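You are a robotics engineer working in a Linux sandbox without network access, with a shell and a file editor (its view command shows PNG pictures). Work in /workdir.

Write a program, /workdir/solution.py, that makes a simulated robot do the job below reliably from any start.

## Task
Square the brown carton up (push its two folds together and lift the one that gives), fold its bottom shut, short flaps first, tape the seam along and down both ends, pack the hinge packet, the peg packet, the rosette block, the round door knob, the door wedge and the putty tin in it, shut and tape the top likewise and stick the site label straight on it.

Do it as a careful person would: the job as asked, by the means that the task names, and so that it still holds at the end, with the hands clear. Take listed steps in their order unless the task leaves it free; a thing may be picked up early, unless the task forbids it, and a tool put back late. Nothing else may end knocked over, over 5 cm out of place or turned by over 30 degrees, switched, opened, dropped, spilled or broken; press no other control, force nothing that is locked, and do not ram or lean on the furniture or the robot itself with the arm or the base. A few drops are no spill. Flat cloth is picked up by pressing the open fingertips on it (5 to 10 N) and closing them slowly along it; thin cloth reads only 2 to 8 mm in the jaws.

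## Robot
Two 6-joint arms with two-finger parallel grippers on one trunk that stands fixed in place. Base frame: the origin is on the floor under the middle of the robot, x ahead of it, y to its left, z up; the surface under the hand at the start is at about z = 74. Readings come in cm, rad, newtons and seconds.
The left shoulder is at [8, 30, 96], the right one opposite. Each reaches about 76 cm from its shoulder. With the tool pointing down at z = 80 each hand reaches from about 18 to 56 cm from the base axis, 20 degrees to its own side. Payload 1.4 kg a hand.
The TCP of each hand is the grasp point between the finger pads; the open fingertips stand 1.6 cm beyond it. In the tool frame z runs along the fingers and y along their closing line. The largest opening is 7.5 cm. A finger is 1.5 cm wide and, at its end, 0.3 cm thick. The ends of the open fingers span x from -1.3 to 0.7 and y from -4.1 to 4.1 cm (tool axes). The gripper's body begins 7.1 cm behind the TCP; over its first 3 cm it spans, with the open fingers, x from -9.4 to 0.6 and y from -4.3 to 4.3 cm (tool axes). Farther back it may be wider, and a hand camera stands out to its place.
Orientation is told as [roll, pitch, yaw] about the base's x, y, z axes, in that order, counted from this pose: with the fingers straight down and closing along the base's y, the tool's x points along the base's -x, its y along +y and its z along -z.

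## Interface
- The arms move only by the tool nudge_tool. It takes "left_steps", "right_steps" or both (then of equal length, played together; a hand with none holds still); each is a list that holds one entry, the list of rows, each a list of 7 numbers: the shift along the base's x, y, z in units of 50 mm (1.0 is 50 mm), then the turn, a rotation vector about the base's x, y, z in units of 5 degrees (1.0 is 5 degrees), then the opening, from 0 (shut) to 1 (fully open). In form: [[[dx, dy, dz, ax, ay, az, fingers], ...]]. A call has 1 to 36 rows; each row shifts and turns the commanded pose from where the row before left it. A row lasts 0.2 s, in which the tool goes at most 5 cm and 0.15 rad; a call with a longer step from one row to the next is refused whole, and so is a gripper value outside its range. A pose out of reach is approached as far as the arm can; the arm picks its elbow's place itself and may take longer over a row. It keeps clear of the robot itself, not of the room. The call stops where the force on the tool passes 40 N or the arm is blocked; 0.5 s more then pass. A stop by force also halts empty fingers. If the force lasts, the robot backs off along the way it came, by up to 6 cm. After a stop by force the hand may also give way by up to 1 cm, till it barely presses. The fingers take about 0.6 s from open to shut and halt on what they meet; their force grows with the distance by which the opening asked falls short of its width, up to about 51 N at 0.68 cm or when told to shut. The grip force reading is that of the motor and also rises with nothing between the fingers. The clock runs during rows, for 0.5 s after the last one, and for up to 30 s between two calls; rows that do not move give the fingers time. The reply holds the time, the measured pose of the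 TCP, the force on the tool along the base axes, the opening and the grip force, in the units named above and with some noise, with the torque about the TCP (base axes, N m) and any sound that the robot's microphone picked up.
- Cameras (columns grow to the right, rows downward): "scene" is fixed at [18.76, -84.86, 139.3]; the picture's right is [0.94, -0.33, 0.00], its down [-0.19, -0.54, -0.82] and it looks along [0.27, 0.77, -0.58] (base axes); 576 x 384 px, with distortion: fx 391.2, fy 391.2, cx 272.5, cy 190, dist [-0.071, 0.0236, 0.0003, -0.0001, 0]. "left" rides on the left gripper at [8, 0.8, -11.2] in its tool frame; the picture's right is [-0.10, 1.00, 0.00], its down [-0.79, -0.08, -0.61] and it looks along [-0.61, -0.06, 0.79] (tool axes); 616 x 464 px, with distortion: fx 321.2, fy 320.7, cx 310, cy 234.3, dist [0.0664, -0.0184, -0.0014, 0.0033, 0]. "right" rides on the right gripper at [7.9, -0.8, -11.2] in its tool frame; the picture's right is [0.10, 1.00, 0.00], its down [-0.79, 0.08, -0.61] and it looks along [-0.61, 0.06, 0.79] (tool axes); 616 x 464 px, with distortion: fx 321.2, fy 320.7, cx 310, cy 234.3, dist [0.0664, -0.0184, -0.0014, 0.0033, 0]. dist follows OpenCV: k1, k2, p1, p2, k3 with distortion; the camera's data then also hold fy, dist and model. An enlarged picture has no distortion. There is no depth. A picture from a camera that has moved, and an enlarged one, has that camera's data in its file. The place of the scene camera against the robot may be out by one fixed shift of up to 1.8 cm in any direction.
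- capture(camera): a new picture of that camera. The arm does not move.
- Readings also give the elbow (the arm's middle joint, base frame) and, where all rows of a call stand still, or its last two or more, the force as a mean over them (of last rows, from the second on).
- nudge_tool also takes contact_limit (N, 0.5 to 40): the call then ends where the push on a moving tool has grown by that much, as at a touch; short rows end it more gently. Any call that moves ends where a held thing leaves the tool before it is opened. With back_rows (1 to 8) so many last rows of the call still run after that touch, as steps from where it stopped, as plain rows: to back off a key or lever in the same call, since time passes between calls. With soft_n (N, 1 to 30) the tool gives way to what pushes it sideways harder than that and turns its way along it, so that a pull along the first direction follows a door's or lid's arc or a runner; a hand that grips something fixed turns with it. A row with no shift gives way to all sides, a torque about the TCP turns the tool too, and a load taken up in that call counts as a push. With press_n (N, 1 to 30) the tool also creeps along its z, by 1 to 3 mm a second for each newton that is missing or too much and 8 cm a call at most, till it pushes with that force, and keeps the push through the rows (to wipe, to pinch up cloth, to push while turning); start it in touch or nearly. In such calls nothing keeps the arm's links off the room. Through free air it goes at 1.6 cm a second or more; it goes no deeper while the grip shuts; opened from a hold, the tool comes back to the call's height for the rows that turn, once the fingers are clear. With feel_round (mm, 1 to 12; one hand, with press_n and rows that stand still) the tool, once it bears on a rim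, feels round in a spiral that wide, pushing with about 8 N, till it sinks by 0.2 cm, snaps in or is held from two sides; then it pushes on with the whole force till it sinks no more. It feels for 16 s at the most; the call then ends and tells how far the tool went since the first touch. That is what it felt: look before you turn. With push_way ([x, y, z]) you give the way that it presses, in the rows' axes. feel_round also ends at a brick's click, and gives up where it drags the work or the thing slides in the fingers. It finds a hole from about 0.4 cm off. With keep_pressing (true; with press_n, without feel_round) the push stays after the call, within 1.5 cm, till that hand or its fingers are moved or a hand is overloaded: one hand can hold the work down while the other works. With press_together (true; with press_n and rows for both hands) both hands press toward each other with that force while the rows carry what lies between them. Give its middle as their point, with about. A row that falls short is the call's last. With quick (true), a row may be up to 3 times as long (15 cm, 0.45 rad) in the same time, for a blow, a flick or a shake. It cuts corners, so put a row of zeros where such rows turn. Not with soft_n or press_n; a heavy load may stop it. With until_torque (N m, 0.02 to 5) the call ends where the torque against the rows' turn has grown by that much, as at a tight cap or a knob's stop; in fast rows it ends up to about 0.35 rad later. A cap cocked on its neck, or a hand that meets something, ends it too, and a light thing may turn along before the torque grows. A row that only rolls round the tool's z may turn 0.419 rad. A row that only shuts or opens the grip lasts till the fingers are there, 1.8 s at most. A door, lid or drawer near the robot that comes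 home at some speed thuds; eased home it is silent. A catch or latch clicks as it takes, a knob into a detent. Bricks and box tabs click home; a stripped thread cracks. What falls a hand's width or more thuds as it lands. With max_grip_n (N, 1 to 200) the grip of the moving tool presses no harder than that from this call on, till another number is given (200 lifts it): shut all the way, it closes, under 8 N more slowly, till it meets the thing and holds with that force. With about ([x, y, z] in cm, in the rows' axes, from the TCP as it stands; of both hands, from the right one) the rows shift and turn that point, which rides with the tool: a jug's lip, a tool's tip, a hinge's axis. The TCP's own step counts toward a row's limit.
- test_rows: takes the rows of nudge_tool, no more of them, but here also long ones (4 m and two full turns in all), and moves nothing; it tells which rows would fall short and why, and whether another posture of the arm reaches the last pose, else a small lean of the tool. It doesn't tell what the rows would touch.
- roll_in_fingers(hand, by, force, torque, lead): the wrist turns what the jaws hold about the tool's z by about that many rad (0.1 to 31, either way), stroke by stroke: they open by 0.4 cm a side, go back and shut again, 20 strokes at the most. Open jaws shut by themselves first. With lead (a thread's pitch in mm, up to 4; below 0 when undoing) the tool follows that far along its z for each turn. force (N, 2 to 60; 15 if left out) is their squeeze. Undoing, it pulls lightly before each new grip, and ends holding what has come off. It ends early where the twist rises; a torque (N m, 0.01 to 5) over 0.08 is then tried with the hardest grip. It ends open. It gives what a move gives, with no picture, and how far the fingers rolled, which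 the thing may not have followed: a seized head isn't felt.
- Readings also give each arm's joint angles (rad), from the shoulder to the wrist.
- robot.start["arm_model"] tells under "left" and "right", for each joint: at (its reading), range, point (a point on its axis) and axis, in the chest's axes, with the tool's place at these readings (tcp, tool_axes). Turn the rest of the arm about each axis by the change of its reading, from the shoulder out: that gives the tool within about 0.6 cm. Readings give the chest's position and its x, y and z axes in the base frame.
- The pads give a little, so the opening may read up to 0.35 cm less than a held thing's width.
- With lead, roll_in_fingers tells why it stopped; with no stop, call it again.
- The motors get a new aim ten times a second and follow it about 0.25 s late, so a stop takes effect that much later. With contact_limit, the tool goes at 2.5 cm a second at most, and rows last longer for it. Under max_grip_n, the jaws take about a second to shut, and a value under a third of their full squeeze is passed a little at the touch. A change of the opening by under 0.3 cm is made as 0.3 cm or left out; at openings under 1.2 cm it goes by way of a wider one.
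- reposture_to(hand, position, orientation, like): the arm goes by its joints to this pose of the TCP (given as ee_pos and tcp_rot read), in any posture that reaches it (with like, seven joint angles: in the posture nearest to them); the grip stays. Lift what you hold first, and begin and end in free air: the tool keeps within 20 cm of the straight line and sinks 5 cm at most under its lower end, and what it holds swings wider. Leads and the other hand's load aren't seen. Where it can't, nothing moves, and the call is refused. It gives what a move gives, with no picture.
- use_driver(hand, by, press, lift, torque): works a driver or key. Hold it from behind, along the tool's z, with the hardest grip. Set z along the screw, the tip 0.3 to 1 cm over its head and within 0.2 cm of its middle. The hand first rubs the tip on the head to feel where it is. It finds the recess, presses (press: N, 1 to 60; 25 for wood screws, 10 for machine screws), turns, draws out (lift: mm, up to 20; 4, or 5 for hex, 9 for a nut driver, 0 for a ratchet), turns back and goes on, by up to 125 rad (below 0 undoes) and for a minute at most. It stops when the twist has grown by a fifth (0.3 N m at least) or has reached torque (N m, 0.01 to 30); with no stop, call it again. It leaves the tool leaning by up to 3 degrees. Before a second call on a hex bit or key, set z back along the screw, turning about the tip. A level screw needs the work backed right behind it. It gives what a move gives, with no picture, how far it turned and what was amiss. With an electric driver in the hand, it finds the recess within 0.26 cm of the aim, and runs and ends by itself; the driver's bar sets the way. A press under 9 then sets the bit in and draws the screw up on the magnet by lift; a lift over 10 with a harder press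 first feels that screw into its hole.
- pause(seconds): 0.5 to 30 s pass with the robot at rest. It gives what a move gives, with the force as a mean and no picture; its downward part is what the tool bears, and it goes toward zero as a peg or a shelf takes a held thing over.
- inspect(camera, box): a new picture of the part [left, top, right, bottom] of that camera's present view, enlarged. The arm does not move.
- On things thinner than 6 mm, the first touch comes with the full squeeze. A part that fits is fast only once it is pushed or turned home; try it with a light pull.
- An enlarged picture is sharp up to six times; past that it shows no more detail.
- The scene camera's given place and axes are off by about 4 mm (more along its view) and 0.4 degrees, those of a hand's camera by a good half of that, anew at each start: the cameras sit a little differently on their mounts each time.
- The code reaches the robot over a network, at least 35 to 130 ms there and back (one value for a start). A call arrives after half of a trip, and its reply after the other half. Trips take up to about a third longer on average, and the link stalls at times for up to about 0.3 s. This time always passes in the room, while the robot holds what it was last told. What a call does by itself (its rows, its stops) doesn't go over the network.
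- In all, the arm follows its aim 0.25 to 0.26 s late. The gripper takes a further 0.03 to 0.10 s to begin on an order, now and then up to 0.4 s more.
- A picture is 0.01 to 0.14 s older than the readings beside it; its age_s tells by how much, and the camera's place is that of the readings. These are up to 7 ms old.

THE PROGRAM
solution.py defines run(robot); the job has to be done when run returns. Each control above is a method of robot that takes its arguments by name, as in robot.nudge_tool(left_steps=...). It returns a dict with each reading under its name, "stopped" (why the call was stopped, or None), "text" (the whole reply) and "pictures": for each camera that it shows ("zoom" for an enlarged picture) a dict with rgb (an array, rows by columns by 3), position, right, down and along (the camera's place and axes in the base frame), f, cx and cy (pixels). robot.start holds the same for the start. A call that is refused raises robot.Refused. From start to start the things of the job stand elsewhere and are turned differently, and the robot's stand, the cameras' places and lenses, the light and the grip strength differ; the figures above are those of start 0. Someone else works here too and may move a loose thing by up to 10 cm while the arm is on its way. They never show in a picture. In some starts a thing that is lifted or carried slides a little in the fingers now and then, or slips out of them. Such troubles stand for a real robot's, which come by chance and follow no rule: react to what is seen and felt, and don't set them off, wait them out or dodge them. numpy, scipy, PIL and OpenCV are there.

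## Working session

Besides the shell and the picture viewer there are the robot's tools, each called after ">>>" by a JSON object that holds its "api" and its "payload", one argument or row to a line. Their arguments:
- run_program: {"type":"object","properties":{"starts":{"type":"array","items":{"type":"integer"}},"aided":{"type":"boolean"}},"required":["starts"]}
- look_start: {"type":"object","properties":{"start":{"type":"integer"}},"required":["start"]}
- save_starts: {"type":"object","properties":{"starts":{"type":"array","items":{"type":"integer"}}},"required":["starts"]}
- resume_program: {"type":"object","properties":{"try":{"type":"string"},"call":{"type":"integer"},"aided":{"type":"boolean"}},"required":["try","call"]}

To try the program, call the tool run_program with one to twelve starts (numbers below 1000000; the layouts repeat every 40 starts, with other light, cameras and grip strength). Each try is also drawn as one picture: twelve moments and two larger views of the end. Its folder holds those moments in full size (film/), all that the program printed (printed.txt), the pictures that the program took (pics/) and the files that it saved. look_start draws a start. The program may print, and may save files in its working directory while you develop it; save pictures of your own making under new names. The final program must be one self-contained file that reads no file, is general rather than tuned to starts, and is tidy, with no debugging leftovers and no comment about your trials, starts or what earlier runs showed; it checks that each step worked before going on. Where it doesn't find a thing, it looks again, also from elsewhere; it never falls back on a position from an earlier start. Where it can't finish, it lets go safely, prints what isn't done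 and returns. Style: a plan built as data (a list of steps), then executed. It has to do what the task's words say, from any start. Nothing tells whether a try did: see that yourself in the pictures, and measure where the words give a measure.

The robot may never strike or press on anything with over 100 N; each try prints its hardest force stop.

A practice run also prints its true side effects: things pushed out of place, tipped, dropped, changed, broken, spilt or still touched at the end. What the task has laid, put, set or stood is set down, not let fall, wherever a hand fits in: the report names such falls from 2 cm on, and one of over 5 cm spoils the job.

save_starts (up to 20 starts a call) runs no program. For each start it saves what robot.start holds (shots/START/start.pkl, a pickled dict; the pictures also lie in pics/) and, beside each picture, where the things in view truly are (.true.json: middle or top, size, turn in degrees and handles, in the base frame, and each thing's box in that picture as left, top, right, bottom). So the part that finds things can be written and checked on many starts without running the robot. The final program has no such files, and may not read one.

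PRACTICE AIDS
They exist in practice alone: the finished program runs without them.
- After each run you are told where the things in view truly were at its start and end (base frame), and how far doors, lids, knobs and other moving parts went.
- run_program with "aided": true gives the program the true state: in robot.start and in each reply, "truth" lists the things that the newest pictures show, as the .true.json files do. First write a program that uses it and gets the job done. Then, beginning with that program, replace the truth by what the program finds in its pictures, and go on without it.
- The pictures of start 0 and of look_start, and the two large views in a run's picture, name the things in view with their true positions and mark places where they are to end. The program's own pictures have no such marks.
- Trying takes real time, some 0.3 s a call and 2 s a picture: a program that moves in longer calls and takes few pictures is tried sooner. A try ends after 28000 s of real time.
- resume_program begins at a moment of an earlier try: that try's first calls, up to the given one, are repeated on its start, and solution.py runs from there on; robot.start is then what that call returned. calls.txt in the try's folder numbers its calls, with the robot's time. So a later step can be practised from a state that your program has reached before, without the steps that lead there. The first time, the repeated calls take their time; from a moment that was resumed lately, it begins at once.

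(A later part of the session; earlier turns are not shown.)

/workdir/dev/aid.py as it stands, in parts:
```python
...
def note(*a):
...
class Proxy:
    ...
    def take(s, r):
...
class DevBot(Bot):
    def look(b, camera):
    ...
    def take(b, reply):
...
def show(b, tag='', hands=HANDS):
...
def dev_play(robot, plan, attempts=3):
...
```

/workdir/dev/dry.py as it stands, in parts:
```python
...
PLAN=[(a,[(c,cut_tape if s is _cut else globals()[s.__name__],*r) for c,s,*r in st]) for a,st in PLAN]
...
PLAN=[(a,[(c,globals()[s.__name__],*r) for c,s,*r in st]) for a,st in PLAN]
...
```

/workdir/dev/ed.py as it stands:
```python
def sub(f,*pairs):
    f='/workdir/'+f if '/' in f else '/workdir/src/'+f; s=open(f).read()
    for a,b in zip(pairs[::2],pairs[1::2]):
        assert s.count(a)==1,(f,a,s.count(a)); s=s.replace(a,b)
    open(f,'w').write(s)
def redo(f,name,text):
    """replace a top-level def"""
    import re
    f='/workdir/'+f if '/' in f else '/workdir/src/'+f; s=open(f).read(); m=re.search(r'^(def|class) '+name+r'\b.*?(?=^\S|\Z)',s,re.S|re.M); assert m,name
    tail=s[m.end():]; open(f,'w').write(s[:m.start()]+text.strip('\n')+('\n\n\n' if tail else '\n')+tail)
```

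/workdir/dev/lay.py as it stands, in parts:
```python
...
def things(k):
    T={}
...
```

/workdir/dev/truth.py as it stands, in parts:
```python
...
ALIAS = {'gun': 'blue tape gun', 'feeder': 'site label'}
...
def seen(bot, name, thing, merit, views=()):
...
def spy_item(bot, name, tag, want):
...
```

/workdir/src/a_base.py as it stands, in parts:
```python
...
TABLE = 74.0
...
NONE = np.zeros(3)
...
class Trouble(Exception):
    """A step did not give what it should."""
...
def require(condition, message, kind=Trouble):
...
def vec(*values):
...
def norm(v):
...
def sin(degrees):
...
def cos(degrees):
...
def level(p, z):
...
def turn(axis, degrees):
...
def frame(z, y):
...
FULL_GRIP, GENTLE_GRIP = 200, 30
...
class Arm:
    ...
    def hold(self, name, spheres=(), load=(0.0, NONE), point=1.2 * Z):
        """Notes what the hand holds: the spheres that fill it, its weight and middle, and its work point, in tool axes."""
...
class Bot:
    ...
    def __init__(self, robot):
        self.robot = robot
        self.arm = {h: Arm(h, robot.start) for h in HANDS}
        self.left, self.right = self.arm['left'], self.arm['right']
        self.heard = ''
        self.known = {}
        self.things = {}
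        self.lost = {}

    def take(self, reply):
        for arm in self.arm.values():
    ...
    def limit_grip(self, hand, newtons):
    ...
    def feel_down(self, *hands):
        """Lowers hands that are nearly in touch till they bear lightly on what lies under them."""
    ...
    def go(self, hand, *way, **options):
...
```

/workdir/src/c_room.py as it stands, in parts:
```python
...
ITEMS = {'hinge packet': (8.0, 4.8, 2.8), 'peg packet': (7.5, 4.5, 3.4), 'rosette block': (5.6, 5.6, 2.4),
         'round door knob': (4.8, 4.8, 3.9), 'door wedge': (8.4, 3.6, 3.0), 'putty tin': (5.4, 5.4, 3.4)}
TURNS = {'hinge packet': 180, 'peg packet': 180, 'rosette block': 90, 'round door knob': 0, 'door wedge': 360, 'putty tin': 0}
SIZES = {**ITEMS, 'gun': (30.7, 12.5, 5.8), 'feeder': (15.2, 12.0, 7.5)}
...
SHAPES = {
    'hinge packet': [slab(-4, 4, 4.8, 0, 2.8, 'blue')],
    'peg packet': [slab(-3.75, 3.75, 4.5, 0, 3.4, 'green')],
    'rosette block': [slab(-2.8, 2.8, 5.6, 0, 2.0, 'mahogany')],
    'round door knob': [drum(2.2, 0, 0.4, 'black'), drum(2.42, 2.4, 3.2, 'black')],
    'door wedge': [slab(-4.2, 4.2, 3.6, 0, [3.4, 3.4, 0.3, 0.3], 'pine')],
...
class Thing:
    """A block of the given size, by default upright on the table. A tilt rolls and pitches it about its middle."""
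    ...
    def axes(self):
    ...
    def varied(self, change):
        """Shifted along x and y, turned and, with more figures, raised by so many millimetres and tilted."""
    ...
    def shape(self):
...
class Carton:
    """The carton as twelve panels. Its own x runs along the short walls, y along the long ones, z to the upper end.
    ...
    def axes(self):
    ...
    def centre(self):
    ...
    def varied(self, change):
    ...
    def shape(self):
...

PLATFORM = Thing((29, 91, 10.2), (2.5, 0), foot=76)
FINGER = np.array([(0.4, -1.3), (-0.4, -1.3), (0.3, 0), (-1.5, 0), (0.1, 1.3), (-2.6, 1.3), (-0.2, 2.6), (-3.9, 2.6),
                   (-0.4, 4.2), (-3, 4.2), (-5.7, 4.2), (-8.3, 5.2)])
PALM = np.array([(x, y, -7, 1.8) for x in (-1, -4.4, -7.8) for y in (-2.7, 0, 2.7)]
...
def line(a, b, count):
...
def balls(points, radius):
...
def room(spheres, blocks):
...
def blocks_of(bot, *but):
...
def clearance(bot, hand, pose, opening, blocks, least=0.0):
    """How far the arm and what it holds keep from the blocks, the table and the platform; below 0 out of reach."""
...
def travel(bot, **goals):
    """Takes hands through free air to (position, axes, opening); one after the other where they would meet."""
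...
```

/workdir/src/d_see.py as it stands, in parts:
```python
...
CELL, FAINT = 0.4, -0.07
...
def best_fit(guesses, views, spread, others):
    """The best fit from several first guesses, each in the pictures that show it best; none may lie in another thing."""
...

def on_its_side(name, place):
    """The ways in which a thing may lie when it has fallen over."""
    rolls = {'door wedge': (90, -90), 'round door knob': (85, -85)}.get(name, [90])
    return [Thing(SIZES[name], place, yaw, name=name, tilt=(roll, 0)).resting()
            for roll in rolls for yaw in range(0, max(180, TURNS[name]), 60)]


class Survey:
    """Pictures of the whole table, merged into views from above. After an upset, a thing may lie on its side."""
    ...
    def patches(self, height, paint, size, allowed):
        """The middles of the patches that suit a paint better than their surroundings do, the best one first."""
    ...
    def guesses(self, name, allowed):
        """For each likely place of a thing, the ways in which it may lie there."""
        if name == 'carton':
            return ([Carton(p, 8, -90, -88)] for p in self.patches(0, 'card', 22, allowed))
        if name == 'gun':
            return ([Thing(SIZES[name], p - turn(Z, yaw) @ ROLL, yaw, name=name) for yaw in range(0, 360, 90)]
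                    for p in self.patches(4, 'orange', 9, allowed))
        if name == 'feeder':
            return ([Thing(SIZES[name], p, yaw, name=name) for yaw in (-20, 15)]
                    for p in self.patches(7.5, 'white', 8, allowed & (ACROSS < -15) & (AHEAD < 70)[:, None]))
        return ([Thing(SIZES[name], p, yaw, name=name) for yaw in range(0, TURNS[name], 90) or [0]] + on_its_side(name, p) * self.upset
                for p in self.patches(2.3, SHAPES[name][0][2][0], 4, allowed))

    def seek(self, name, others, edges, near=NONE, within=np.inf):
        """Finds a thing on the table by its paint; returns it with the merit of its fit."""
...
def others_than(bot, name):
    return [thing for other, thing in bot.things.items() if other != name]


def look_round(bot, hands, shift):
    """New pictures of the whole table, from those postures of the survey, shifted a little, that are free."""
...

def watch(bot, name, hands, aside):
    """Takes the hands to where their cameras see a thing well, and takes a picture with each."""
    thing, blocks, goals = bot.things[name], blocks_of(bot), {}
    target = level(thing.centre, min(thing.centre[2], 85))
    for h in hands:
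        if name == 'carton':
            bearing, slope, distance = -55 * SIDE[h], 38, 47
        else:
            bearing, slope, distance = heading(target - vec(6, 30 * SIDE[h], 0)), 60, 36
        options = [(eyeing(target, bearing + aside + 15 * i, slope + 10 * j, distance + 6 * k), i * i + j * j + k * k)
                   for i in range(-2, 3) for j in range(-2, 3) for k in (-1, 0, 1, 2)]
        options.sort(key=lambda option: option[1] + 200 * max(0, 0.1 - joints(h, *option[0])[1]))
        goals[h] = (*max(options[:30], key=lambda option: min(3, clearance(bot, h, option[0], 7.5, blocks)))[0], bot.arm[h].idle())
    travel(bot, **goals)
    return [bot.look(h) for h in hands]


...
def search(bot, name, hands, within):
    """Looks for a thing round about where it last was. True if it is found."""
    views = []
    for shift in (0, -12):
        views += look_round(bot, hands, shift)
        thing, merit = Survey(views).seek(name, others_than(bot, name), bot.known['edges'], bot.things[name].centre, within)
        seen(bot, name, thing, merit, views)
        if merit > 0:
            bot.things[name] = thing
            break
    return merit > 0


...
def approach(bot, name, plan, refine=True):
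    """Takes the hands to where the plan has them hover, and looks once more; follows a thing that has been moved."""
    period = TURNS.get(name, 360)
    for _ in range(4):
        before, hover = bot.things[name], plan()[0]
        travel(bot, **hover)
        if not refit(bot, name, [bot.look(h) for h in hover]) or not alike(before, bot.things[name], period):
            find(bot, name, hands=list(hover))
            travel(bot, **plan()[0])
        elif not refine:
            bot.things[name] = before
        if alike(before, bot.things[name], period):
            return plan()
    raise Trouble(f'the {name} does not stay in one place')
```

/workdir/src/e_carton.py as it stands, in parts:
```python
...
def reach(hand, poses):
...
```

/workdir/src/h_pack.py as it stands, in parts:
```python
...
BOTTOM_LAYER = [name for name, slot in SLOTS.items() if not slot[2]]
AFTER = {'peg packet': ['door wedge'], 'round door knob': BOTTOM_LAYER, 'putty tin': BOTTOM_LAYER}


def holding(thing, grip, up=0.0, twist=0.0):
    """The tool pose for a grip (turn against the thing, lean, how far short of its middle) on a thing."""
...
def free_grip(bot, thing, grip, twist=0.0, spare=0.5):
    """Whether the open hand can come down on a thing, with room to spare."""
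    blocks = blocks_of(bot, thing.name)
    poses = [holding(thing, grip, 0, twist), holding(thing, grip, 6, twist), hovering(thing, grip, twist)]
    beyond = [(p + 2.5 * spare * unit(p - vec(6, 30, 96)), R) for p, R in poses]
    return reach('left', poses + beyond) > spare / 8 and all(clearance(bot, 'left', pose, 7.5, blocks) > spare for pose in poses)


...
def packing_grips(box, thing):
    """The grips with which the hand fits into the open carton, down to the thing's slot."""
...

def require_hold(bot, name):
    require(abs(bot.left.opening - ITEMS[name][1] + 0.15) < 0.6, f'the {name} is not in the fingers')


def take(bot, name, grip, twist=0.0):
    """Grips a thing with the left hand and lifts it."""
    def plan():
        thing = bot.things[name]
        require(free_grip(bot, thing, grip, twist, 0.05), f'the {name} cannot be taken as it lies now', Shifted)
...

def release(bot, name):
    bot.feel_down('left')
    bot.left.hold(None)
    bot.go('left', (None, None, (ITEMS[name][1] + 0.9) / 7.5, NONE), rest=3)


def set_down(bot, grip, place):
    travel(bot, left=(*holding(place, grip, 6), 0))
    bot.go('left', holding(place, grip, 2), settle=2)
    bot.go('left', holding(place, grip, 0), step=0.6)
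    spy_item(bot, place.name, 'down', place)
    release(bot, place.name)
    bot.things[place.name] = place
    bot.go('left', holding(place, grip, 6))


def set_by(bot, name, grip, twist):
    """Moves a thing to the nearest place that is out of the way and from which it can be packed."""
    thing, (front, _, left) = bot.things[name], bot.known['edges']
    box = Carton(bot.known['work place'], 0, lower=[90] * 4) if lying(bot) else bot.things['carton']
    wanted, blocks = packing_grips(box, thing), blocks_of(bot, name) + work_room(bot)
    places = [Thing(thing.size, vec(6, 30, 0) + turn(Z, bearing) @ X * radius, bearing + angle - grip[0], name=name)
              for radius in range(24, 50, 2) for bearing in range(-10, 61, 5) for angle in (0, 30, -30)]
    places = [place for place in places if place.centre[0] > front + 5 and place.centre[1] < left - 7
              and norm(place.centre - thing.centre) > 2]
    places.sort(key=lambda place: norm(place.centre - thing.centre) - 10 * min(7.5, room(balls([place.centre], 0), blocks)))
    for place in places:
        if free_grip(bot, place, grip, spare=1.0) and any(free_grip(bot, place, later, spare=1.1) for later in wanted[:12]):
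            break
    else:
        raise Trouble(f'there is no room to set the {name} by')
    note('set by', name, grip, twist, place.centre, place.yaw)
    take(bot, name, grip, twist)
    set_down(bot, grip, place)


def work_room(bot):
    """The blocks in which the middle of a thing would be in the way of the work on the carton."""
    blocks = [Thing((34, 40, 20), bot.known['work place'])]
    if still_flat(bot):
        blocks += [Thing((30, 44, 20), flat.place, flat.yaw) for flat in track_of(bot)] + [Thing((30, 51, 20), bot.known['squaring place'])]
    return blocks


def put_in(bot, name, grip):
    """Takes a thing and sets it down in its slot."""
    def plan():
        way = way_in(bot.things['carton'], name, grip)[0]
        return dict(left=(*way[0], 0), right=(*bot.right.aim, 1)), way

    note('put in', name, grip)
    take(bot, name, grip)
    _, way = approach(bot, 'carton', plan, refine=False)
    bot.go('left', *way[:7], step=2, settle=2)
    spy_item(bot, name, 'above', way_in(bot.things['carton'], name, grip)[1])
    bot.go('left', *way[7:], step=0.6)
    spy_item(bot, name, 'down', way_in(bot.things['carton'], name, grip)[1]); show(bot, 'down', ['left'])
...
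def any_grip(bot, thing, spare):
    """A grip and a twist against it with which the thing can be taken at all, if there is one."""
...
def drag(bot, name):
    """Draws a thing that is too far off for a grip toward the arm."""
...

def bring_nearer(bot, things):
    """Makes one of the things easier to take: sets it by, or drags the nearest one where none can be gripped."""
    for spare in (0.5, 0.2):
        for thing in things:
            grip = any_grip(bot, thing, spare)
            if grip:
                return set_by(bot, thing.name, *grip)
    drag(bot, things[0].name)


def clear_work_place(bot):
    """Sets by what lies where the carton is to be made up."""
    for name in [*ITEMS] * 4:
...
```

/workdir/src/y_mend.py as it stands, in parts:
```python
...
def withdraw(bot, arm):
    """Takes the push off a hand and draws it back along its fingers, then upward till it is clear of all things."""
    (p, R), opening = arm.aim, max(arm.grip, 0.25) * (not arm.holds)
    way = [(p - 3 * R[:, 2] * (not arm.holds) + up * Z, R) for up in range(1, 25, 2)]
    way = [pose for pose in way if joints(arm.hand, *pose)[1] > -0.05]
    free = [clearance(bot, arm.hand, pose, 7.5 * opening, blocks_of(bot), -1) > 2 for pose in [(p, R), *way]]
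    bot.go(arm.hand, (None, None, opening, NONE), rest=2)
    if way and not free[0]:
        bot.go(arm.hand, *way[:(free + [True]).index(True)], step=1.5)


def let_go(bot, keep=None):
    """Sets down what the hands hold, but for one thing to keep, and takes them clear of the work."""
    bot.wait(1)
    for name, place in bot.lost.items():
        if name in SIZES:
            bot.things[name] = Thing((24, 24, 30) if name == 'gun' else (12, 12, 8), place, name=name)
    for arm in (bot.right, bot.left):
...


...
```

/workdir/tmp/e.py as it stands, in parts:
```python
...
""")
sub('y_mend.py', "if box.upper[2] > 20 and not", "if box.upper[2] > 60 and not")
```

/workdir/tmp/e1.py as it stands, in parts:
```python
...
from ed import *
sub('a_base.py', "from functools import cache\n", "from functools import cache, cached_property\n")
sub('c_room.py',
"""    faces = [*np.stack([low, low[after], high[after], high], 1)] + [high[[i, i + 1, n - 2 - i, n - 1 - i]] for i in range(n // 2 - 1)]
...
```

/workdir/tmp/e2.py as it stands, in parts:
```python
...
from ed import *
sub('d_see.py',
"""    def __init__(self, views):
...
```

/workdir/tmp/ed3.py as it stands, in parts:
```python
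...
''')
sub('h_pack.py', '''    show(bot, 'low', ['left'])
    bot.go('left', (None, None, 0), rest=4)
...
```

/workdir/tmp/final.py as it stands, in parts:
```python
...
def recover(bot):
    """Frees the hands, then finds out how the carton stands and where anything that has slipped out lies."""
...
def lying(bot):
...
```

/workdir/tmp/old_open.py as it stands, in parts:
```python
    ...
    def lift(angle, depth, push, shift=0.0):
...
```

```bash
cd /workdir; cat > tmp/e3.py <<'E'
import sys; sys.path.insert(0,'dev')
from ed import *
sub('d_see.py',
"""        return ([Thing(SIZES[name], p, yaw, name=name) for yaw in range(0, TURNS[name], 90) or [0]] + on_its_side(name, p) * self.upset
                for p in self.patches(2.3, SHAPES[name][0][2][0], 4, allowed))
""",
"""        return (upright(name, p) + on_its_side(name, p) * self.upset for p in self.patches(2.3, SHAPES[name][0][2][0], 4, allowed))
""",
'''def on_its_side(name, place):
    """The ways in which a thing may lie when it has fallen over."""
''', '''def upright(name, place):
    return [Thing(SIZES[name], place, yaw, name=name) for yaw in range(0, TURNS[name], 90) or [0]]


def on_its_side(name, place):
''',
"if other != name]", "if other != name and other not in bot.lost]",
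"def watch(bot, name, hands, aside):", "def watch(bot, name, hands, aside, nearer=0):",
"distance + 6 * k), i * i", "distance - nearer + 6 * k), i * i",
"Survey(views).seek(name, others_than(bot, name), bot.known['edges'], bot.things[name].centre, within)\n        seen(bot, name, thing, merit, views)\n        if merit > 0:\n            bot.things[name] = thing\n            break\n    return merit > 0\n",
'''Survey(views, True).seek(name, others_than(bot, name), bot.known['edges'], bot.things[name].centre, within)
        seen(bot, name, thing, merit, views)
        if merit > (FAINT if name in ITEMS else 0):
            bot.things[name] = thing
            if name not in ITEMS or make_out(bot, name):
                return True
    return False


def make_out(bot, name):
    """Looks closely whether a thing is upright or has fallen over; what the fingers have felt counts too. True if it is there."""
    def merit_in_each(thing):
        return np.mean([best_fit([thing], [view], [0.6, 0.6, 3], others)[1] for view in views])

    views, others = [view for aside in (35, -35, 0) for view in watch(bot, name, ['left'], aside, 10)], others_than(bot, name)
    ways = [best_fit(guesses(name, bot.things[name].centre), views, [2, 2, 25], others)[0] for guesses in (upright, on_its_side)]
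    thing, merit = max(((thing, merit_in_each(thing)) for thing in ways),
                       key=lambda found: found[1] - 0.05 * bot.misgrips.count((name, found[0].fallen)))
    note('   ways', name, [round(merit_in_each(way), 3) for way in ways], 'truth', bot.robot.truth.get(name)); seen(bot, name, thing, merit, views)
    if merit > 0:
        bot.things[name] = thing
    return merit > 0
''',
"    period = TURNS.get(name, 360)\n", "    period = 360 if name in ITEMS and bot.things[name].fallen else TURNS.get(name, 360)\n",
)
sub('a_base.py', "        self.lost = {}\n", "        self.lost = {}\n        self.misgrips = []\n")
sub('h_pack.py',
"""    return reach('left', poses + beyond) > spare / 8 and all(clearance(bot, 'left', pose, 7.5, blocks) > spare for pose in poses)
""",
"""    return not thing.fallen and reach('left', poses + beyond) > spare / 8 and all(
        clearance(bot, 'left', pose, 7.5, blocks) > spare for pose in poses)
""",
"""    require_hold(bot, name)
    p, R = holding(thing, grip)
    ends = [(thing.centre + thing.axes @ X * end * (thing.size[0] - thing.size[1]) / 2 - p) @ R for end in (-1, 1)]
    bot.left.hold(name, balls(ends, thing.size[1] / 2))
    bot.known['taken'] = grip, thing.varied([0, 0, twist])
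    del bot.things[name]
    bot.go('left', holding(thing, grip, 6, twist), step=2)
""",
"""    lift(bot, thing.varied([0, 0, twist]), *holding(thing, grip, 0, twist), -0.5 < bot.left.opening - thing.size[1] < 0.45)
""",
"    release(bot, name)\n    bot.go('left', (way", "    release(bot)\n    bot.go('left', (way",
)
redo('h_pack.py', 'require_hold', '''def lift(bot, thing, p, R, gripped):
    """Lifts a thing that the left hand has gripped in a given pose; otherwise it will have to be looked for."""
    if not gripped:
        bot.lost[thing.name] = thing.centre
        bot.misgrips += [(thing.name, thing.fallen)] * (bot.left.opening > 1)
        raise Trouble(f'the {thing.name} is not rightly in the fingers')
    ends = [(thing.centre + thing.axes @ X * end * (thing.size[0] - thing.size[1]) / 2 - p) @ R for end in (-1, 1)]
    bot.left.hold(thing.name, balls(ends, thing.size[1] / 2))
    bot.known['taken'] = thing, p, R
    del bot.things[thing.name]
    bot.go('left', (p + 6 * Z, R), step=2)
''')
redo('h_pack.py', 'release', '''def release(bot):
    bot.feel_down('left')
    bot.left.hold(None)
    bot.go('left', (None, None, min(1, (bot.left.opening + 1.05) / 7.5), NONE), rest=3)
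''')
redo('h_pack.py', 'set_down', '''def set_down(bot, thing, p, R, back=NONE):
    """Lowers the left hand to a pose in which it lets go of a thing; it draws back as told, then rises."""
    travel(bot, left=(p + 6 * Z, R, 0))
    bot.go('left', (p + 2 * Z,), settle=2)
    bot.go('left', (p,), step=0.6)
    spy_item(bot, thing.name, 'down', thing)
    release(bot)
    bot.things[thing.name] = thing
    bot.go('left', *[(q,) for q in line(p, p + back, int(norm(back)) + 1)[1:]], (p + back + 6 * Z,))


def free_places(bot, thing):
    """Where a thing might be set down, each place with a bearing for the hand: the nearest of the roomy ones first."""
    (front, _, left), blocks = bot.known['edges'], blocks_of(bot, thing.name) + work_room(bot)
    places = [(vec(6, 30, thing.centre[2]) + turn(Z, bearing) @ X * radius, bearing) for radius in range(24, 50, 2) for bearing in range(-10, 61, 5)]
    places = [(p, bearing) for p, bearing in places if p[0] > front + 5 and p[1] < left - 7 and norm(p - thing.centre) > 2]
    places.sort(key=lambda place: norm(place[0] - thing.centre) - 10 * min(7.5, room(balls([place[0]], 0), blocks)))
    return [(p, bearing + angle) for p, bearing in places for angle in (0, 30, -30)]
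''')
redo('h_pack.py', 'set_by', '''def set_by(bot, name, grip, twist):
    """Moves a thing to the nearest place that is out of the way and from which it can be packed."""
    thing, box = bot.things[name], Carton(bot.known['work place'], 0, lower=[90] * 4) if lying(bot) else bot.things['carton']
    wanted = packing_grips(box, thing)
    for p, bearing in free_places(bot, thing):
        place = Thing(thing.size, p, bearing - grip[0], name=name)
        if free_grip(bot, place, grip, spare=1.0) and any(free_grip(bot, place, later, spare=1.1) for later in wanted[:12]):
            note('set by', name, grip, twist, place.centre, place.yaw)
            take(bot, name, grip, twist)
            return set_down(bot, place, *holding(place, grip))
    raise Trouble(f'there is no room to set the {name} by')


def clamping(thing, lean, side):
    """The tool pose for a grip on the top and bottom of a thing that lies on its side."""
    axis = thing.axes[:, 2]
    R = frame(turn(axis, lean) @ np.cross(axis, np.cross(axis, Z)), side * axis)
    return thing.centre - 1.4 * thing.axes[:, 0] * (thing.name == 'door wedge') - R[:, 2], R


def free_clamp(bot, thing, grip, spare):
    p, R = clamping(thing, *grip)
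    poses, blocks = [(p, R), (p + 6 * Z, R), (p - 7 * R[:, 2], R)], blocks_of(bot, thing.name) + [TABLE_TOP]
    return reach('left', poses) > spare / 8 and all(clearance(bot, 'left', pose, 7.5, blocks) > spare for pose in poses)


def tipping(bot, thing, grip):
    """A pose in which the hand, one finger under the other, holds a clamped thing nearly upright; and the way out from under it."""
    (p, R), blocks = clamping(thing, *grip), blocks_of(bot, thing.name)
    corners = (thing.shape()[0] - p) @ R
    for place, bearing in free_places(bot, thing):
        ahead = turn(Z, bearing) @ X
        F = frame(ahead * cos(SLANT) - Z * sin(SLANT), grip[1] * (ahead * sin(SLANT) + Z * cos(SLANT)))
        low, back = level(place, TABLE - (corners @ F[2]).min()), 0.8 * Z - 5 * ahead
        if all(clearance(bot, 'left', (low + shift, F), 5, blocks, 0.1) > 1 for shift in (NONE, 6 * Z, back, back + 6 * Z)):
            return low, F, back
    raise Trouble(f'there is no room to turn the {thing.name} up')


def turn_up(bot, name, grip):
    """Takes a thing that has fallen over and sets it down so nearly upright that it tips back onto its bottom."""
    def plan():
        thing = bot.things[name]
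        require(thing.fallen and free_clamp(bot, thing, grip, 0.05), f'the {name} cannot be taken as it lies now', Shifted)
        p, R = clamping(thing, *grip)
        return dict(left=(p - 7 * R[:, 2], R, 1)), thing, p, R

    _, thing, p, R = approach(bot, name, plan)
    low, F, back = tipping(bot, thing, grip)
    bot.known['target'] = name; note('turn up', name, grip, thing.centre, thing.yaw, thing.tilt, '->', low)
    bot.limit_grip('left', GENTLE_GRIP)
    bot.go('left', (p - 4 * R[:, 2], R), settle=2)
    bot.go('left', (p,), step=1, settle=1)
    bot.go('left', (None, None, 0), rest=4)
    spy_item(bot, name, 'clamped', thing); show(bot, 'clamped', ['left'])
    lift(bot, thing, p, R, 1.2 < bot.left.opening < thing.size[2] + 0.25)
    set_down(bot, Thing(thing.size, low, name=name), low, F, back)
    require(make_out(bot, name) or search(bot, name, ['left'], 30), f'the {name} is not found')
''')
redo('h_pack.py', 'bring_nearer', '''def bring_nearer(bot, things):
    """Makes one of the things easier to take: sets it by or turns it up, or drags the nearest one where none can be gripped."""
    for spare in (0.5, 0.2):
        for thing in things:
            clamps = [grip for grip in CLAMPS if thing.fallen and free_clamp(bot, thing, grip, spare)]
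            if clamps:
                return turn_up(bot, thing.name, clamps[0])
            grip = any_grip(bot, thing, spare)
            if grip:
                return set_by(bot, thing.name, *grip)
    drag(bot, things[0].name)
''')
sub('h_pack.py', "'putty tin': BOTTOM_LAYER}\n", "'putty tin': BOTTOM_LAYER}\nCLAMPS = [(lean, side) for lean in sorted(range(-50, 51, 10), key=abs) for side in (1, -1)]\nSLANT = 32\n")
sub('c_room.py', "PLATFORM = Thing((29, 91, 10.2), (2.5, 0), foot=76)\n", "PLATFORM = Thing((29, 91, 10.2), (2.5, 0), foot=76)\nTABLE_TOP = Thing((200, 200, 4), (50, 0), foot=TABLE - 4)\n")
sub('y_mend.py', "arm.aim, max(arm.grip, 0.25) * (not arm.holds)", "arm.aim, np.clip(arm.grip or arm.opening / 7.5 + 0.2, 0.25, 1) * (not arm.holds)",
"(24, 24, 30) if name", "(30, 30, 20) if name")
E
python3 tmp/e3.py; grep -n "release(\|set_down(\|require_hold\|def reach" src/*.py dev/*.py; cat dev/aid.py | head -120; cat dev/x2.py dev/b.sh
```

```text
src/e_carton.py:5:def reach(hand, poses):
src/h_pack.py:119:def release(bot):
src/h_pack.py:125:def set_down(bot, thing, p, R, back=NONE):
src/h_pack.py:131:    release(bot)
src/h_pack.py:154:            return set_down(bot, place, *holding(place, grip))
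src/h_pack.py:201:    set_down(bot, Thing(thing.size, low, name=name), low, F, back)
src/h_pack.py:226:    release(bot)
src/y_mend.py:29:        set_down(bot, *bot.known['taken'])


# ================================================================ DEV ONLY
import builtins, resource, copy, glob, pickle, time, traceback
np.set_printoptions(precision=2, suppress=True, linewidth=170, legacy='1.25')
DRY = globals().get('DRY', False)
LOG = open('log.txt', 'w'); LAG = open('lag.txt', 'w')
import sys, types
SOL = sys.modules['sol'] = types.ModuleType('sol')
Thing.tilt = np.zeros(2)
for _c in (Thing, Carton, Label): _c.__module__ = 'sol'; setattr(SOL, _c.__name__, _c)
def note(*a):
    builtins.print(*[round(float(v), 2) if isinstance(v, (float, np.floating)) else v for v in a], file=LOG, flush=True)
class Proxy:
    def __init__(s, robot):
        s.robot, s.start, s.Refused = robot, robot.start, robot.Refused
        s.truth, s.fresh, s.calls, s.last, s.t, s.reply = {}, {}, 0, 0, robot.start['t'], robot.start
        s.take(robot.start)
    def take(s, r):
        if r.get('truth'):
            s.fresh = {t['name']: t for t in r['truth']}; s.truth.update(s.fresh)
        if 'left_ee_pos' in r:
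            s.t, s.last, s.reply = r['t'], s.calls, r
            odd = [l for l in r['text'].split('\n') if l and not l.startswith(('t:', 'left_', 'right_', 'chest', 'stops so far', 'left joints allow', 'right joints allow'))]
            if odd: note('   !! t=%.0f' % s.t, ' | '.join(odd)[:240], '||', r['stopped'] or '')
        return r
    def __getattr__(s, name):
        def call(**k):
            try: r = getattr(s.robot, name)(**k)
            except s.Refused as e: note('   !! REFUSED', name, str(e)[:200]); raise
            s.calls += 1
            return s.take(r)
        return call
VIEWS = []
class DevBot(Bot):
    def look(b, camera):
        v = Bot.look(b, camera)
        v.truth, v.t, v.tag, v.sum = b.robot.fresh, b.robot.t, b.known.get('tag'), int(v.rgb.sum())
        VIEWS.append(v)
        if 'survey' not in b.known and len(VIEWS) > 22: VIEWS[:-30] = [o if isinstance(o, dict) else light(o) for o in VIEWS[:-30]]
        for old in VIEWS[22:-8]: getattr(old, 'maps', {}).clear()
        return v
    def send(b, goals):
        b.goal = {h: g[-1] for h, g in goals.items()}
        return Bot.send(b, goals)
    def take(b, reply):
        Bot.take(b, reply)
        for h, (p, R, _) in getattr(b, 'goal', {}).items() if not DRY else ():
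            a = b.arm[h]; d, r = norm(p - a.read_at[0]), np.degrees(norm(rotvec(R @ a.read_at[1].T)))
            if d > 2.5 or r > 6 or reply['stopped']: builtins.print(b.robot.calls, f"t={reply['t']:.1f}", b.known.get('tag'), h, f'dp={d:.1f} dR={r:.1f}', np.degrees(joints(h, p, R)[0] - joints(h, *a.read_at)[0]).round(1), np.degrees(joints(h, p, R)[0]).round(), reply[h + '_contact_force'], (reply['stopped'] or '')[:60], file=LAG, flush=True)
        return reply
    def solve(b, hand, p, R, opening):
        if DRY: DRY(b, hand, p, R, opening)
        return Bot.solve(b, hand, p, R, opening) if not DRY else joints(hand, p, R)[0]
def show(b, tag='', hands=HANDS):
    if DRY: return
    for h in hands:
        a = b.arm[h]; p, R = a.pose(); r = b.robot.reply
        note(f"[{tag}] t={b.robot.t:.0f} {h[0]} p={p.round(1)} dp={(p - a.aim[0]).round(1)} dR={np.degrees(rotvec(R @ a.aim[1].T)).round(0)} P={a.felt().round(1)} op={a.opening} q={np.degrees(a.angles()).round().astype(int)} lag={np.degrees(joints(h, *a.sent)[0] + a.offset - a.angles()).round().astype(int)}")
def light(v):
    if isinstance(v, dict): return v
    w = copy.copy(v); w.rgb = w.free = w.maps = None; w.shape = v.rgb.shape if v.rgb is not None else v.shape
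    return w.__dict__
class Stop(BaseException): pass
class Merit(float): pass
_merit_of = merit_of
def merit_of(*a):
    m = Merit(_merit_of(*a)); m.parts = np.round(a[:3], 2); return m
def dev_play(robot, plan, attempts=3):
    global ATTEMPTS, recover
    ATTEMPTS = attempts
    P = Proxy(robot); b = DevBot(P); first = [0]; snaps = {}
    if P.t > .2:
        found = [(abs(t - P.t) + sum(norm(v['at'][h] - b.arm[h].read_at[0]) for h in HANDS), -i, t, f)
                 for i, f in enumerate(sorted(glob.glob('/workdir/runs/*/index.pkl'))) for t, v in pickle.load(open(f, 'rb')).items()]
        gap, _, t, f = min(found); S = pickle.load(open(f.replace('index', 'state'), 'rb'))[t]
        note('resumed', f, t, gap, S['name'])
        for h in HANDS: b.arm[h].__dict__.update(S['arms'][h])
        b.known, first[0], P.calls, P.truth = S['known'], S['k'] + 1, S['call'], {**S['truth'], **P.truth}
        b.things, b.lost = S['things'], S.get('lost', {})
        first[0] = globals().get('FIRST', first[0]); b.known['mend'] = S['name'].startswith('FAILED')
    def snap(k, name):
        known = {n: v for n, v in b.known.items() if n not in ('survey', 'last views')}
        snaps[P.t] = copy.deepcopy(dict(at={h: b.arm[h].read_at[0] for h in HANDS}, arms={h: b.arm[h].__dict__ for h in HANDS}, known=known, things=b.things, lost=b.lost, k=k, name=name, call=P.last, truth=P.truth))
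    def wrap_step(k, step, k0):
        def action(b, *args):
            b.known['tag'] = step.__name__; t0 = time.process_time(); first[0] = 0
            try: step(b, *args)
            except Exception as e:
                note('FAILED in', k, step.__name__, 't=%.0f call=%d' % (P.t, P.last), repr(e), '' if isinstance(e, Trouble) else traceback.format_exc()[-600:], '|', ' < '.join(f'{f.name}:{f.lineno}' for f in traceback.extract_tb(e.__traceback__)[:0:-1]))
                if DRY: builtins.print('FAILED in', step.__name__, traceback.format_exc()[-700:] if not isinstance(e, Trouble) else e); raise Stop
                snap(k0[0] - 1, 'FAILED ' + step.__name__); show(b, 'fail'); P.capture(camera='scene')
                if not isinstance(e, (Trouble, P.Refused)) or P.t > globals().get('LIMIT', 3000): raise Stop
                raise
            note(f'== {k} {step.__name__} t={P.t:.1f} call={P.last} cpu={time.process_time() - t0:.0f} mb={resource.getrusage(0).ru_maxrss // 1024}')
            if DRY: DRY(b, None, step.__name__)
            elif k >= 0: snap(k, step.__name__)
        return action
    k, k0, plain = 0, [0], recover; recover = wrap_step(-1, plain, k0)
    try:
        for aim, steps in plan:
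            k0[0] = k; wrapped = [((lambda b, c=c, i=k + i: i >= first[0] and c(b)), wrap_step(k + i, a, k0), *args) for i, (c, a, *args) in enumerate(steps)]
            k += len(steps)
            if k <= first[0]: continue
            if b.known.pop('mend', False): wrapped.insert(0, (lambda b, once=[1]: once and once.pop(), recover))
            trouble = carry_out(b, aim, wrapped)
            if trouble:
                note('GAVE UP', aim, repr(trouble))
                if not isinstance(trouble, Doubt): break
        else: wrap_step(k, let_go, k0)(b); note('ALL DONE')
    except (Stop, Trouble): pass
    recover = plain
    if not DRY:
        pickle.dump(snaps, open('state.pkl', 'wb')); pickle.dump({t: dict(at=v['at']) for t, v in snaps.items()}, open('index.pkl', 'wb'))
        pickle.dump(dict(views=[light(v) for v in VIEWS], truth=P.truth, offset={h: b.arm[h].offset for h in HANDS}), open('views.pkl', 'wb'))
def run(robot): dev_play(robot, PLAN)
#!/bin/bash
cd /workdir; cat src/*.py dev/aid.py dev/truth.py "$@" > solution.py; python3 -m py_compile solution.py
```

```bash
cd /workdir; cat > tmp/e4.py <<'E'
import sys; sys.path.insert(0,'dev')
from ed import *
redo('d_see.py','search','''def search(bot, name, hands, within):
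    """Looks for a thing round about where it last was. True if it is found."""
    views, last = [], bot.things[name]
    for shift in (0, -12):
        views += look_round(bot, hands, shift)
        bot.things[name], merit = Survey(views, True).seek(name, others_than(bot, name), bot.known['edges'], last.centre, within)
        seen(bot, name, bot.things[name], merit, views)
        if merit > FAINT and make_out(bot, name) if name in ITEMS else merit > 0:
            return True
        bot.things[name] = last
    return False
''')
E
python3 tmp/e4.py
cat > dev/x9.py <<'E'
def told(bot, name):
    P = bot.robot; P.capture(camera='scene'); t = P.truth.get(ALIAS.get(name, name))
    note('TOLD', name, '' if t['name'] in P.fresh else 'STALE', {k: v for k, v in t.items() if k not in ('name', 'size')})
def topple(bot, name):
    if name in bot.known.setdefault('toppled', []): return
    bot.known['toppled'].append(name)
    chance = np.random.default_rng(int(bot.robot.t * 1000))
    grip = any_grip(bot, bot.things[name], 0.5)
    if not grip: return note('no grip', name)
    thing = bot.things[name]; p, R = holding(thing, grip[0]); corners = (thing.shape()[0] - p) @ R; side = chance.choice([1, -1])
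    places = free_places(bot, thing)[:150]
    for i in chance.permutation(len(places)):
        place, bearing = places[i]; ahead = turn(Z, bearing + chance.uniform(-15, 15)) @ X
        F = frame(ahead * cos(20) - Z * sin(20), side * (ahead * sin(20) + Z * cos(20)))
        low, back = level(place, TABLE + 0.6 - (corners @ F[2]).min()), 0.8 * Z - 6 * ahead
        if all(clearance(bot, 'left', (low + shift, F), 5, blocks_of(bot, name), 0.1) > 1 for shift in (NONE, 6 * Z, back, back + 6 * Z)): break
    else: return note('no place', name)
    take(bot, name, *grip); set_down(bot, Thing(thing.size, low, name=name), low, F, back)
    bot.look('left'); told(bot, name); bot.lost[name] = low; recover(bot)
def mend(bot, name):
    for _ in range(4):
        if not bot.things[name].fallen: break
        with suppress(Shifted): bring_nearer(bot, [bot.things[name]])
    told(bot, name); note('RESULT', name, bot.things[name].fallen, bot.robot.truth[name]['tilt'])
ORDER = ['door wedge', 'peg packet', 'rosette block', 'putty tin', 'round door knob']
def run(robot): dev_play(robot, PLAN[:2] + [(n, [(always, topple, n), (always, mend, n)]) for n in ORDER], 3)
E
cat dev/d.sh; X=dev/x2.py N=20 timeout 500 dev/d.sh "1 3" "5 9"; dev/b.sh dev/x9.py
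```

```text
#!/bin/bash
cd /workdir; (python3 dev/dry.py ${X:-dev/x2.py} ${1:-0 1 2 3 4 5 6 7 8} > tmp/d1.txt 2>&1 & python3 dev/dry.py ${X:-dev/x2.py} ${2:-9 11 12 13 14 15 16 17 18} > tmp/d2.txt 2>&1; wait); cat tmp/d1.txt tmp/d2.txt | grep -E "^ +[0-9]+ |FAILED|Error" | cut -c1-170 | uniq | sort -k2,2 -s | awk '{c[$2]++; if (c[$2]<=18) print}' | head -${N:-70}
FAILED in pack_one the hinge packet is not rightly in the fingers
FAILED in pack_one the rosette block is not rightly in the fingers
FAILED in pack_one the hinge packet is not rightly in the fingers
```

```bash
cd /workdir; cat dev/dry.py
```

```text
"""dry run: python3 dev/dry.py exp.py layouts... -> reach margins and gaps per step"""
import sys,glob,pickle,json,os,numpy as np
os.makedirs('/workdir/tmp/dry',exist_ok=True); exp=os.path.abspath(sys.argv[1]); os.chdir('/workdir/tmp/dry')
W=[]
def DRY(b,hand,p,R=None,opening=None):
    if hand is None:
        if W:
            m=min(W,key=lambda w:w[0]); g=min(W,key=lambda w:w[1]); c=min(W,key=lambda w:w[2][0]); out=[]
            if m[0]<-.005: out.append(f'margin {m[0]:.2f} {m[3][0]} {m[4].round()} q={np.degrees(m[5]).round()} L{m[6]}')
            if g[1]<0.5: out.append(f'arms {g[1]:.1f} L{g[6]}')
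            if c[2][0]<0.7: out.append(f'{c[2][1]} {c[2][0]:.1f} {c[3][0]} {c[4].round()} L{c[6]}')
            if out: print(f'  {K} {p}:',' | '.join(out))
        W.clear(); b.known['target']=None; return
    q,mg=joints(hand,p,R); B=body(hand,q,7.5*opening); AT[hand]=B; o='left' if hand=='right' else 'right'
    H=np.vstack([B,moved(b.arm[hand].held,p,R)]); f=sys._getframe()
    while f.f_code.co_name in('DRY','solve','move','go','both'): f=f.f_back
    cl=[(room(B[:-3],[PLATFORM]),'platform')]+[(room(H,[t.block()]),n) for n,t in b.things.items() if n!='carton' and not (n==b.known.get('target'))]
    W.append((mg,gap(B,AT[o]) if o in AT else 9,min(cl),hand,p,q,f'{f.f_code.co_name}:{f.f_lineno-f.f_code.co_firstlineno}'+(f'<{f.f_back.f_code.co_name}' if f.f_code.co_name=='travel' else '')))
AT={}
exec(''.join(open(f).read() for f in sorted(glob.glob('/workdir/src/*.py'))+['/workdir/dev/aid.py','/workdir/dev/truth.py',exp]))
LAY=pickle.load(open('/workdir/tmp/layouts.pkl','rb'))
def lay(k):
    """k>=100: layout k%100 with the carton turned and shifted at random, items kept off it"""
    T,e=LAY[k%100]
    if k<100: return T,e
    r=np.random.default_rng(k); T={n:dict(t) for n,t in T.items()}; c=T['brown carton']; m0=vec(*c['centre'])+8.5*turn(Z,c['yaw'])@X
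    for _ in range(999):
        yaw=r.uniform(-40,40); m=m0+vec(*r.uniform(-5,5,2),0); flat=Thing((27,41,5),m,yaw)
        if not(e[0]+14<m[0]<56) or -10>m[1] or m[1]<T['site label']['centre'][1]+43: continue
        g=T.get('blue tape gun')
        if g and room(moved(GUN,vec(*g['centre']),turn(Z,g['yaw'])),[flat])<0.3: continue
        c['yaw']=yaw-90; c['centre']=m-8.5*turn(Z,yaw-90)@X; break
    for n in ITEMS:
        for _ in range(999):
            p=vec(*T[n]['centre'])
            if flat.distance(p)>max(ITEMS[n])/2+1 and all(norm(p-vec(*T[o]['centre']))>8 for o in ITEMS if o!=n) and p[0]>e[0]+4 and p[0]<73 and p[1]<e[2]-5: break
            T[n]['centre']=vec(r.uniform(25,70),r.uniform(m[1],m[1]+50),p[2]); T[n]['yaw']=r.uniform(-180,180)
    return T,e
class Fake:
    Refused=Exception
    def __init__(s,k):
        s.start=pickle.load(open(f'/workdir/shots/{k%100}/start.pkl','rb')); s.r={k:v for k,v in s.start.items() if k!='pictures'}; s.r.update(text='',stopped=None); T={}
        T=dict(lay(K)[0])
        if 'label feeder' not in T:
            l=T['site label']; T['label feeder']=dict(l,name='label feeder',centre=vec(*l['centre'])+2.6*turn(Z,l['yaw']+90)@X)
        if 'blue tape gun' not in T: T['blue tape gun']=dict(name='blue tape gun',centre=[T['brown carton']['centre'][0]+3,T['brown carton']['centre'][1]-39,76.9],yaw=0,foot_top_z=[74])
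        s.start['truth']=list(T.values()); s.pose={h:read_pose(s.r,h) for h in HANDS}
    def nudge_tool(s,**k):
        for h in HANDS:
            for row in k.get(h+'_steps',[[]])[0]:
                p,R=s.pose[h]; s.pose[h]=(p+5*vec(*row[:3]),spin(np.radians(5*vec(*row[3:6])))@R); s.r[h+'_opening']=max(row[6]*7.5,.27)
            s.r[h+'_ee_pos']=s.pose[h][0]; s.r[h+'_tcp_rot']=Rotation.from_matrix(s.pose[h][1]@DOWN).as_euler('xyz')
        s.r['t']+=.5+.2*max(len(k.get(h+'_steps',[[]])[0]) for h in HANDS); return dict(s.r)
    def pause(s,seconds): s.r['t']+=seconds; return dict(s.r)
_n=note
def note(*a):
    pass
def calibrate(b): to_posture(b,REST)
def require(c,m,k=0):
    if not c and any(w in m for w in ('free way','no room','reach','drag')): print('  ',K,'REQ',m,sys._getframe(1).f_lineno,sys._getframe(3).f_code.co_name,sys._getframe(3).f_lineno)
def refit(b,*a,**k): b.known['last views']=[]; return True
def sight_roller(b): pass
def sight_label(b,e,s): return e,b.things['carton']
def taped(*a): return 1
_cut=cut_tape
def cut_tape(b):
    b.go('right',rolling(b,14.6,1.5,10),rolling(b,14.6,-3,10)); b.heard='snap'; _cut(b)
PLAN=[(a,[(c,cut_tape if s is _cut else globals()[s.__name__],*r) for c,s,*r in st]) for a,st in PLAN]
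Arm.has_lost=lambda *a:False
def roller_at(b):
    box,(p,R)=b.things['carton'],b.right.aim; r=(p+R@b.right.point-box.centre)@box.axes-(WALL+CARD)*Z; b.heard='rip rip'
    return r+3*Y*(0<r[2]<2 and r[1]<-13)
def take_stock(bot):
    T=bot.robot.truth; c=T['brown carton']
    bot.things['carton']=Carton(vec(*c['centre'])+8.5*turn(Z,c['yaw'])@X,c['yaw']+90,-90,-88)
    for n in SIZES:
        t=true_thing(T,n)
        if t: bot.things[n]=t
    e=lay(K)[1]; bot.known['edges']=tuple(e); bot.known['work place']=vec(np.clip(e[0]+11,39,45),0,TABLE); bot.known['squaring place']=squaring_place(bot)
DevBot.look=lambda *a,**k:None
Arm.pose=lambda s:getattr(s,'aim',None) or chain(s.hand,s.angles())[:2]
Bot.settle=lambda *a:None
PLAN=[(a,[(c,globals()[s.__name__],*r) for c,s,*r in st]) for a,st in PLAN]
for K in (map(int,sys.argv[2:]) if sys.argv[2:] else range(20)):
    AT.clear(); W.clear(); f=Fake(K); run(f)
print('t',round(f.r['t']))
```

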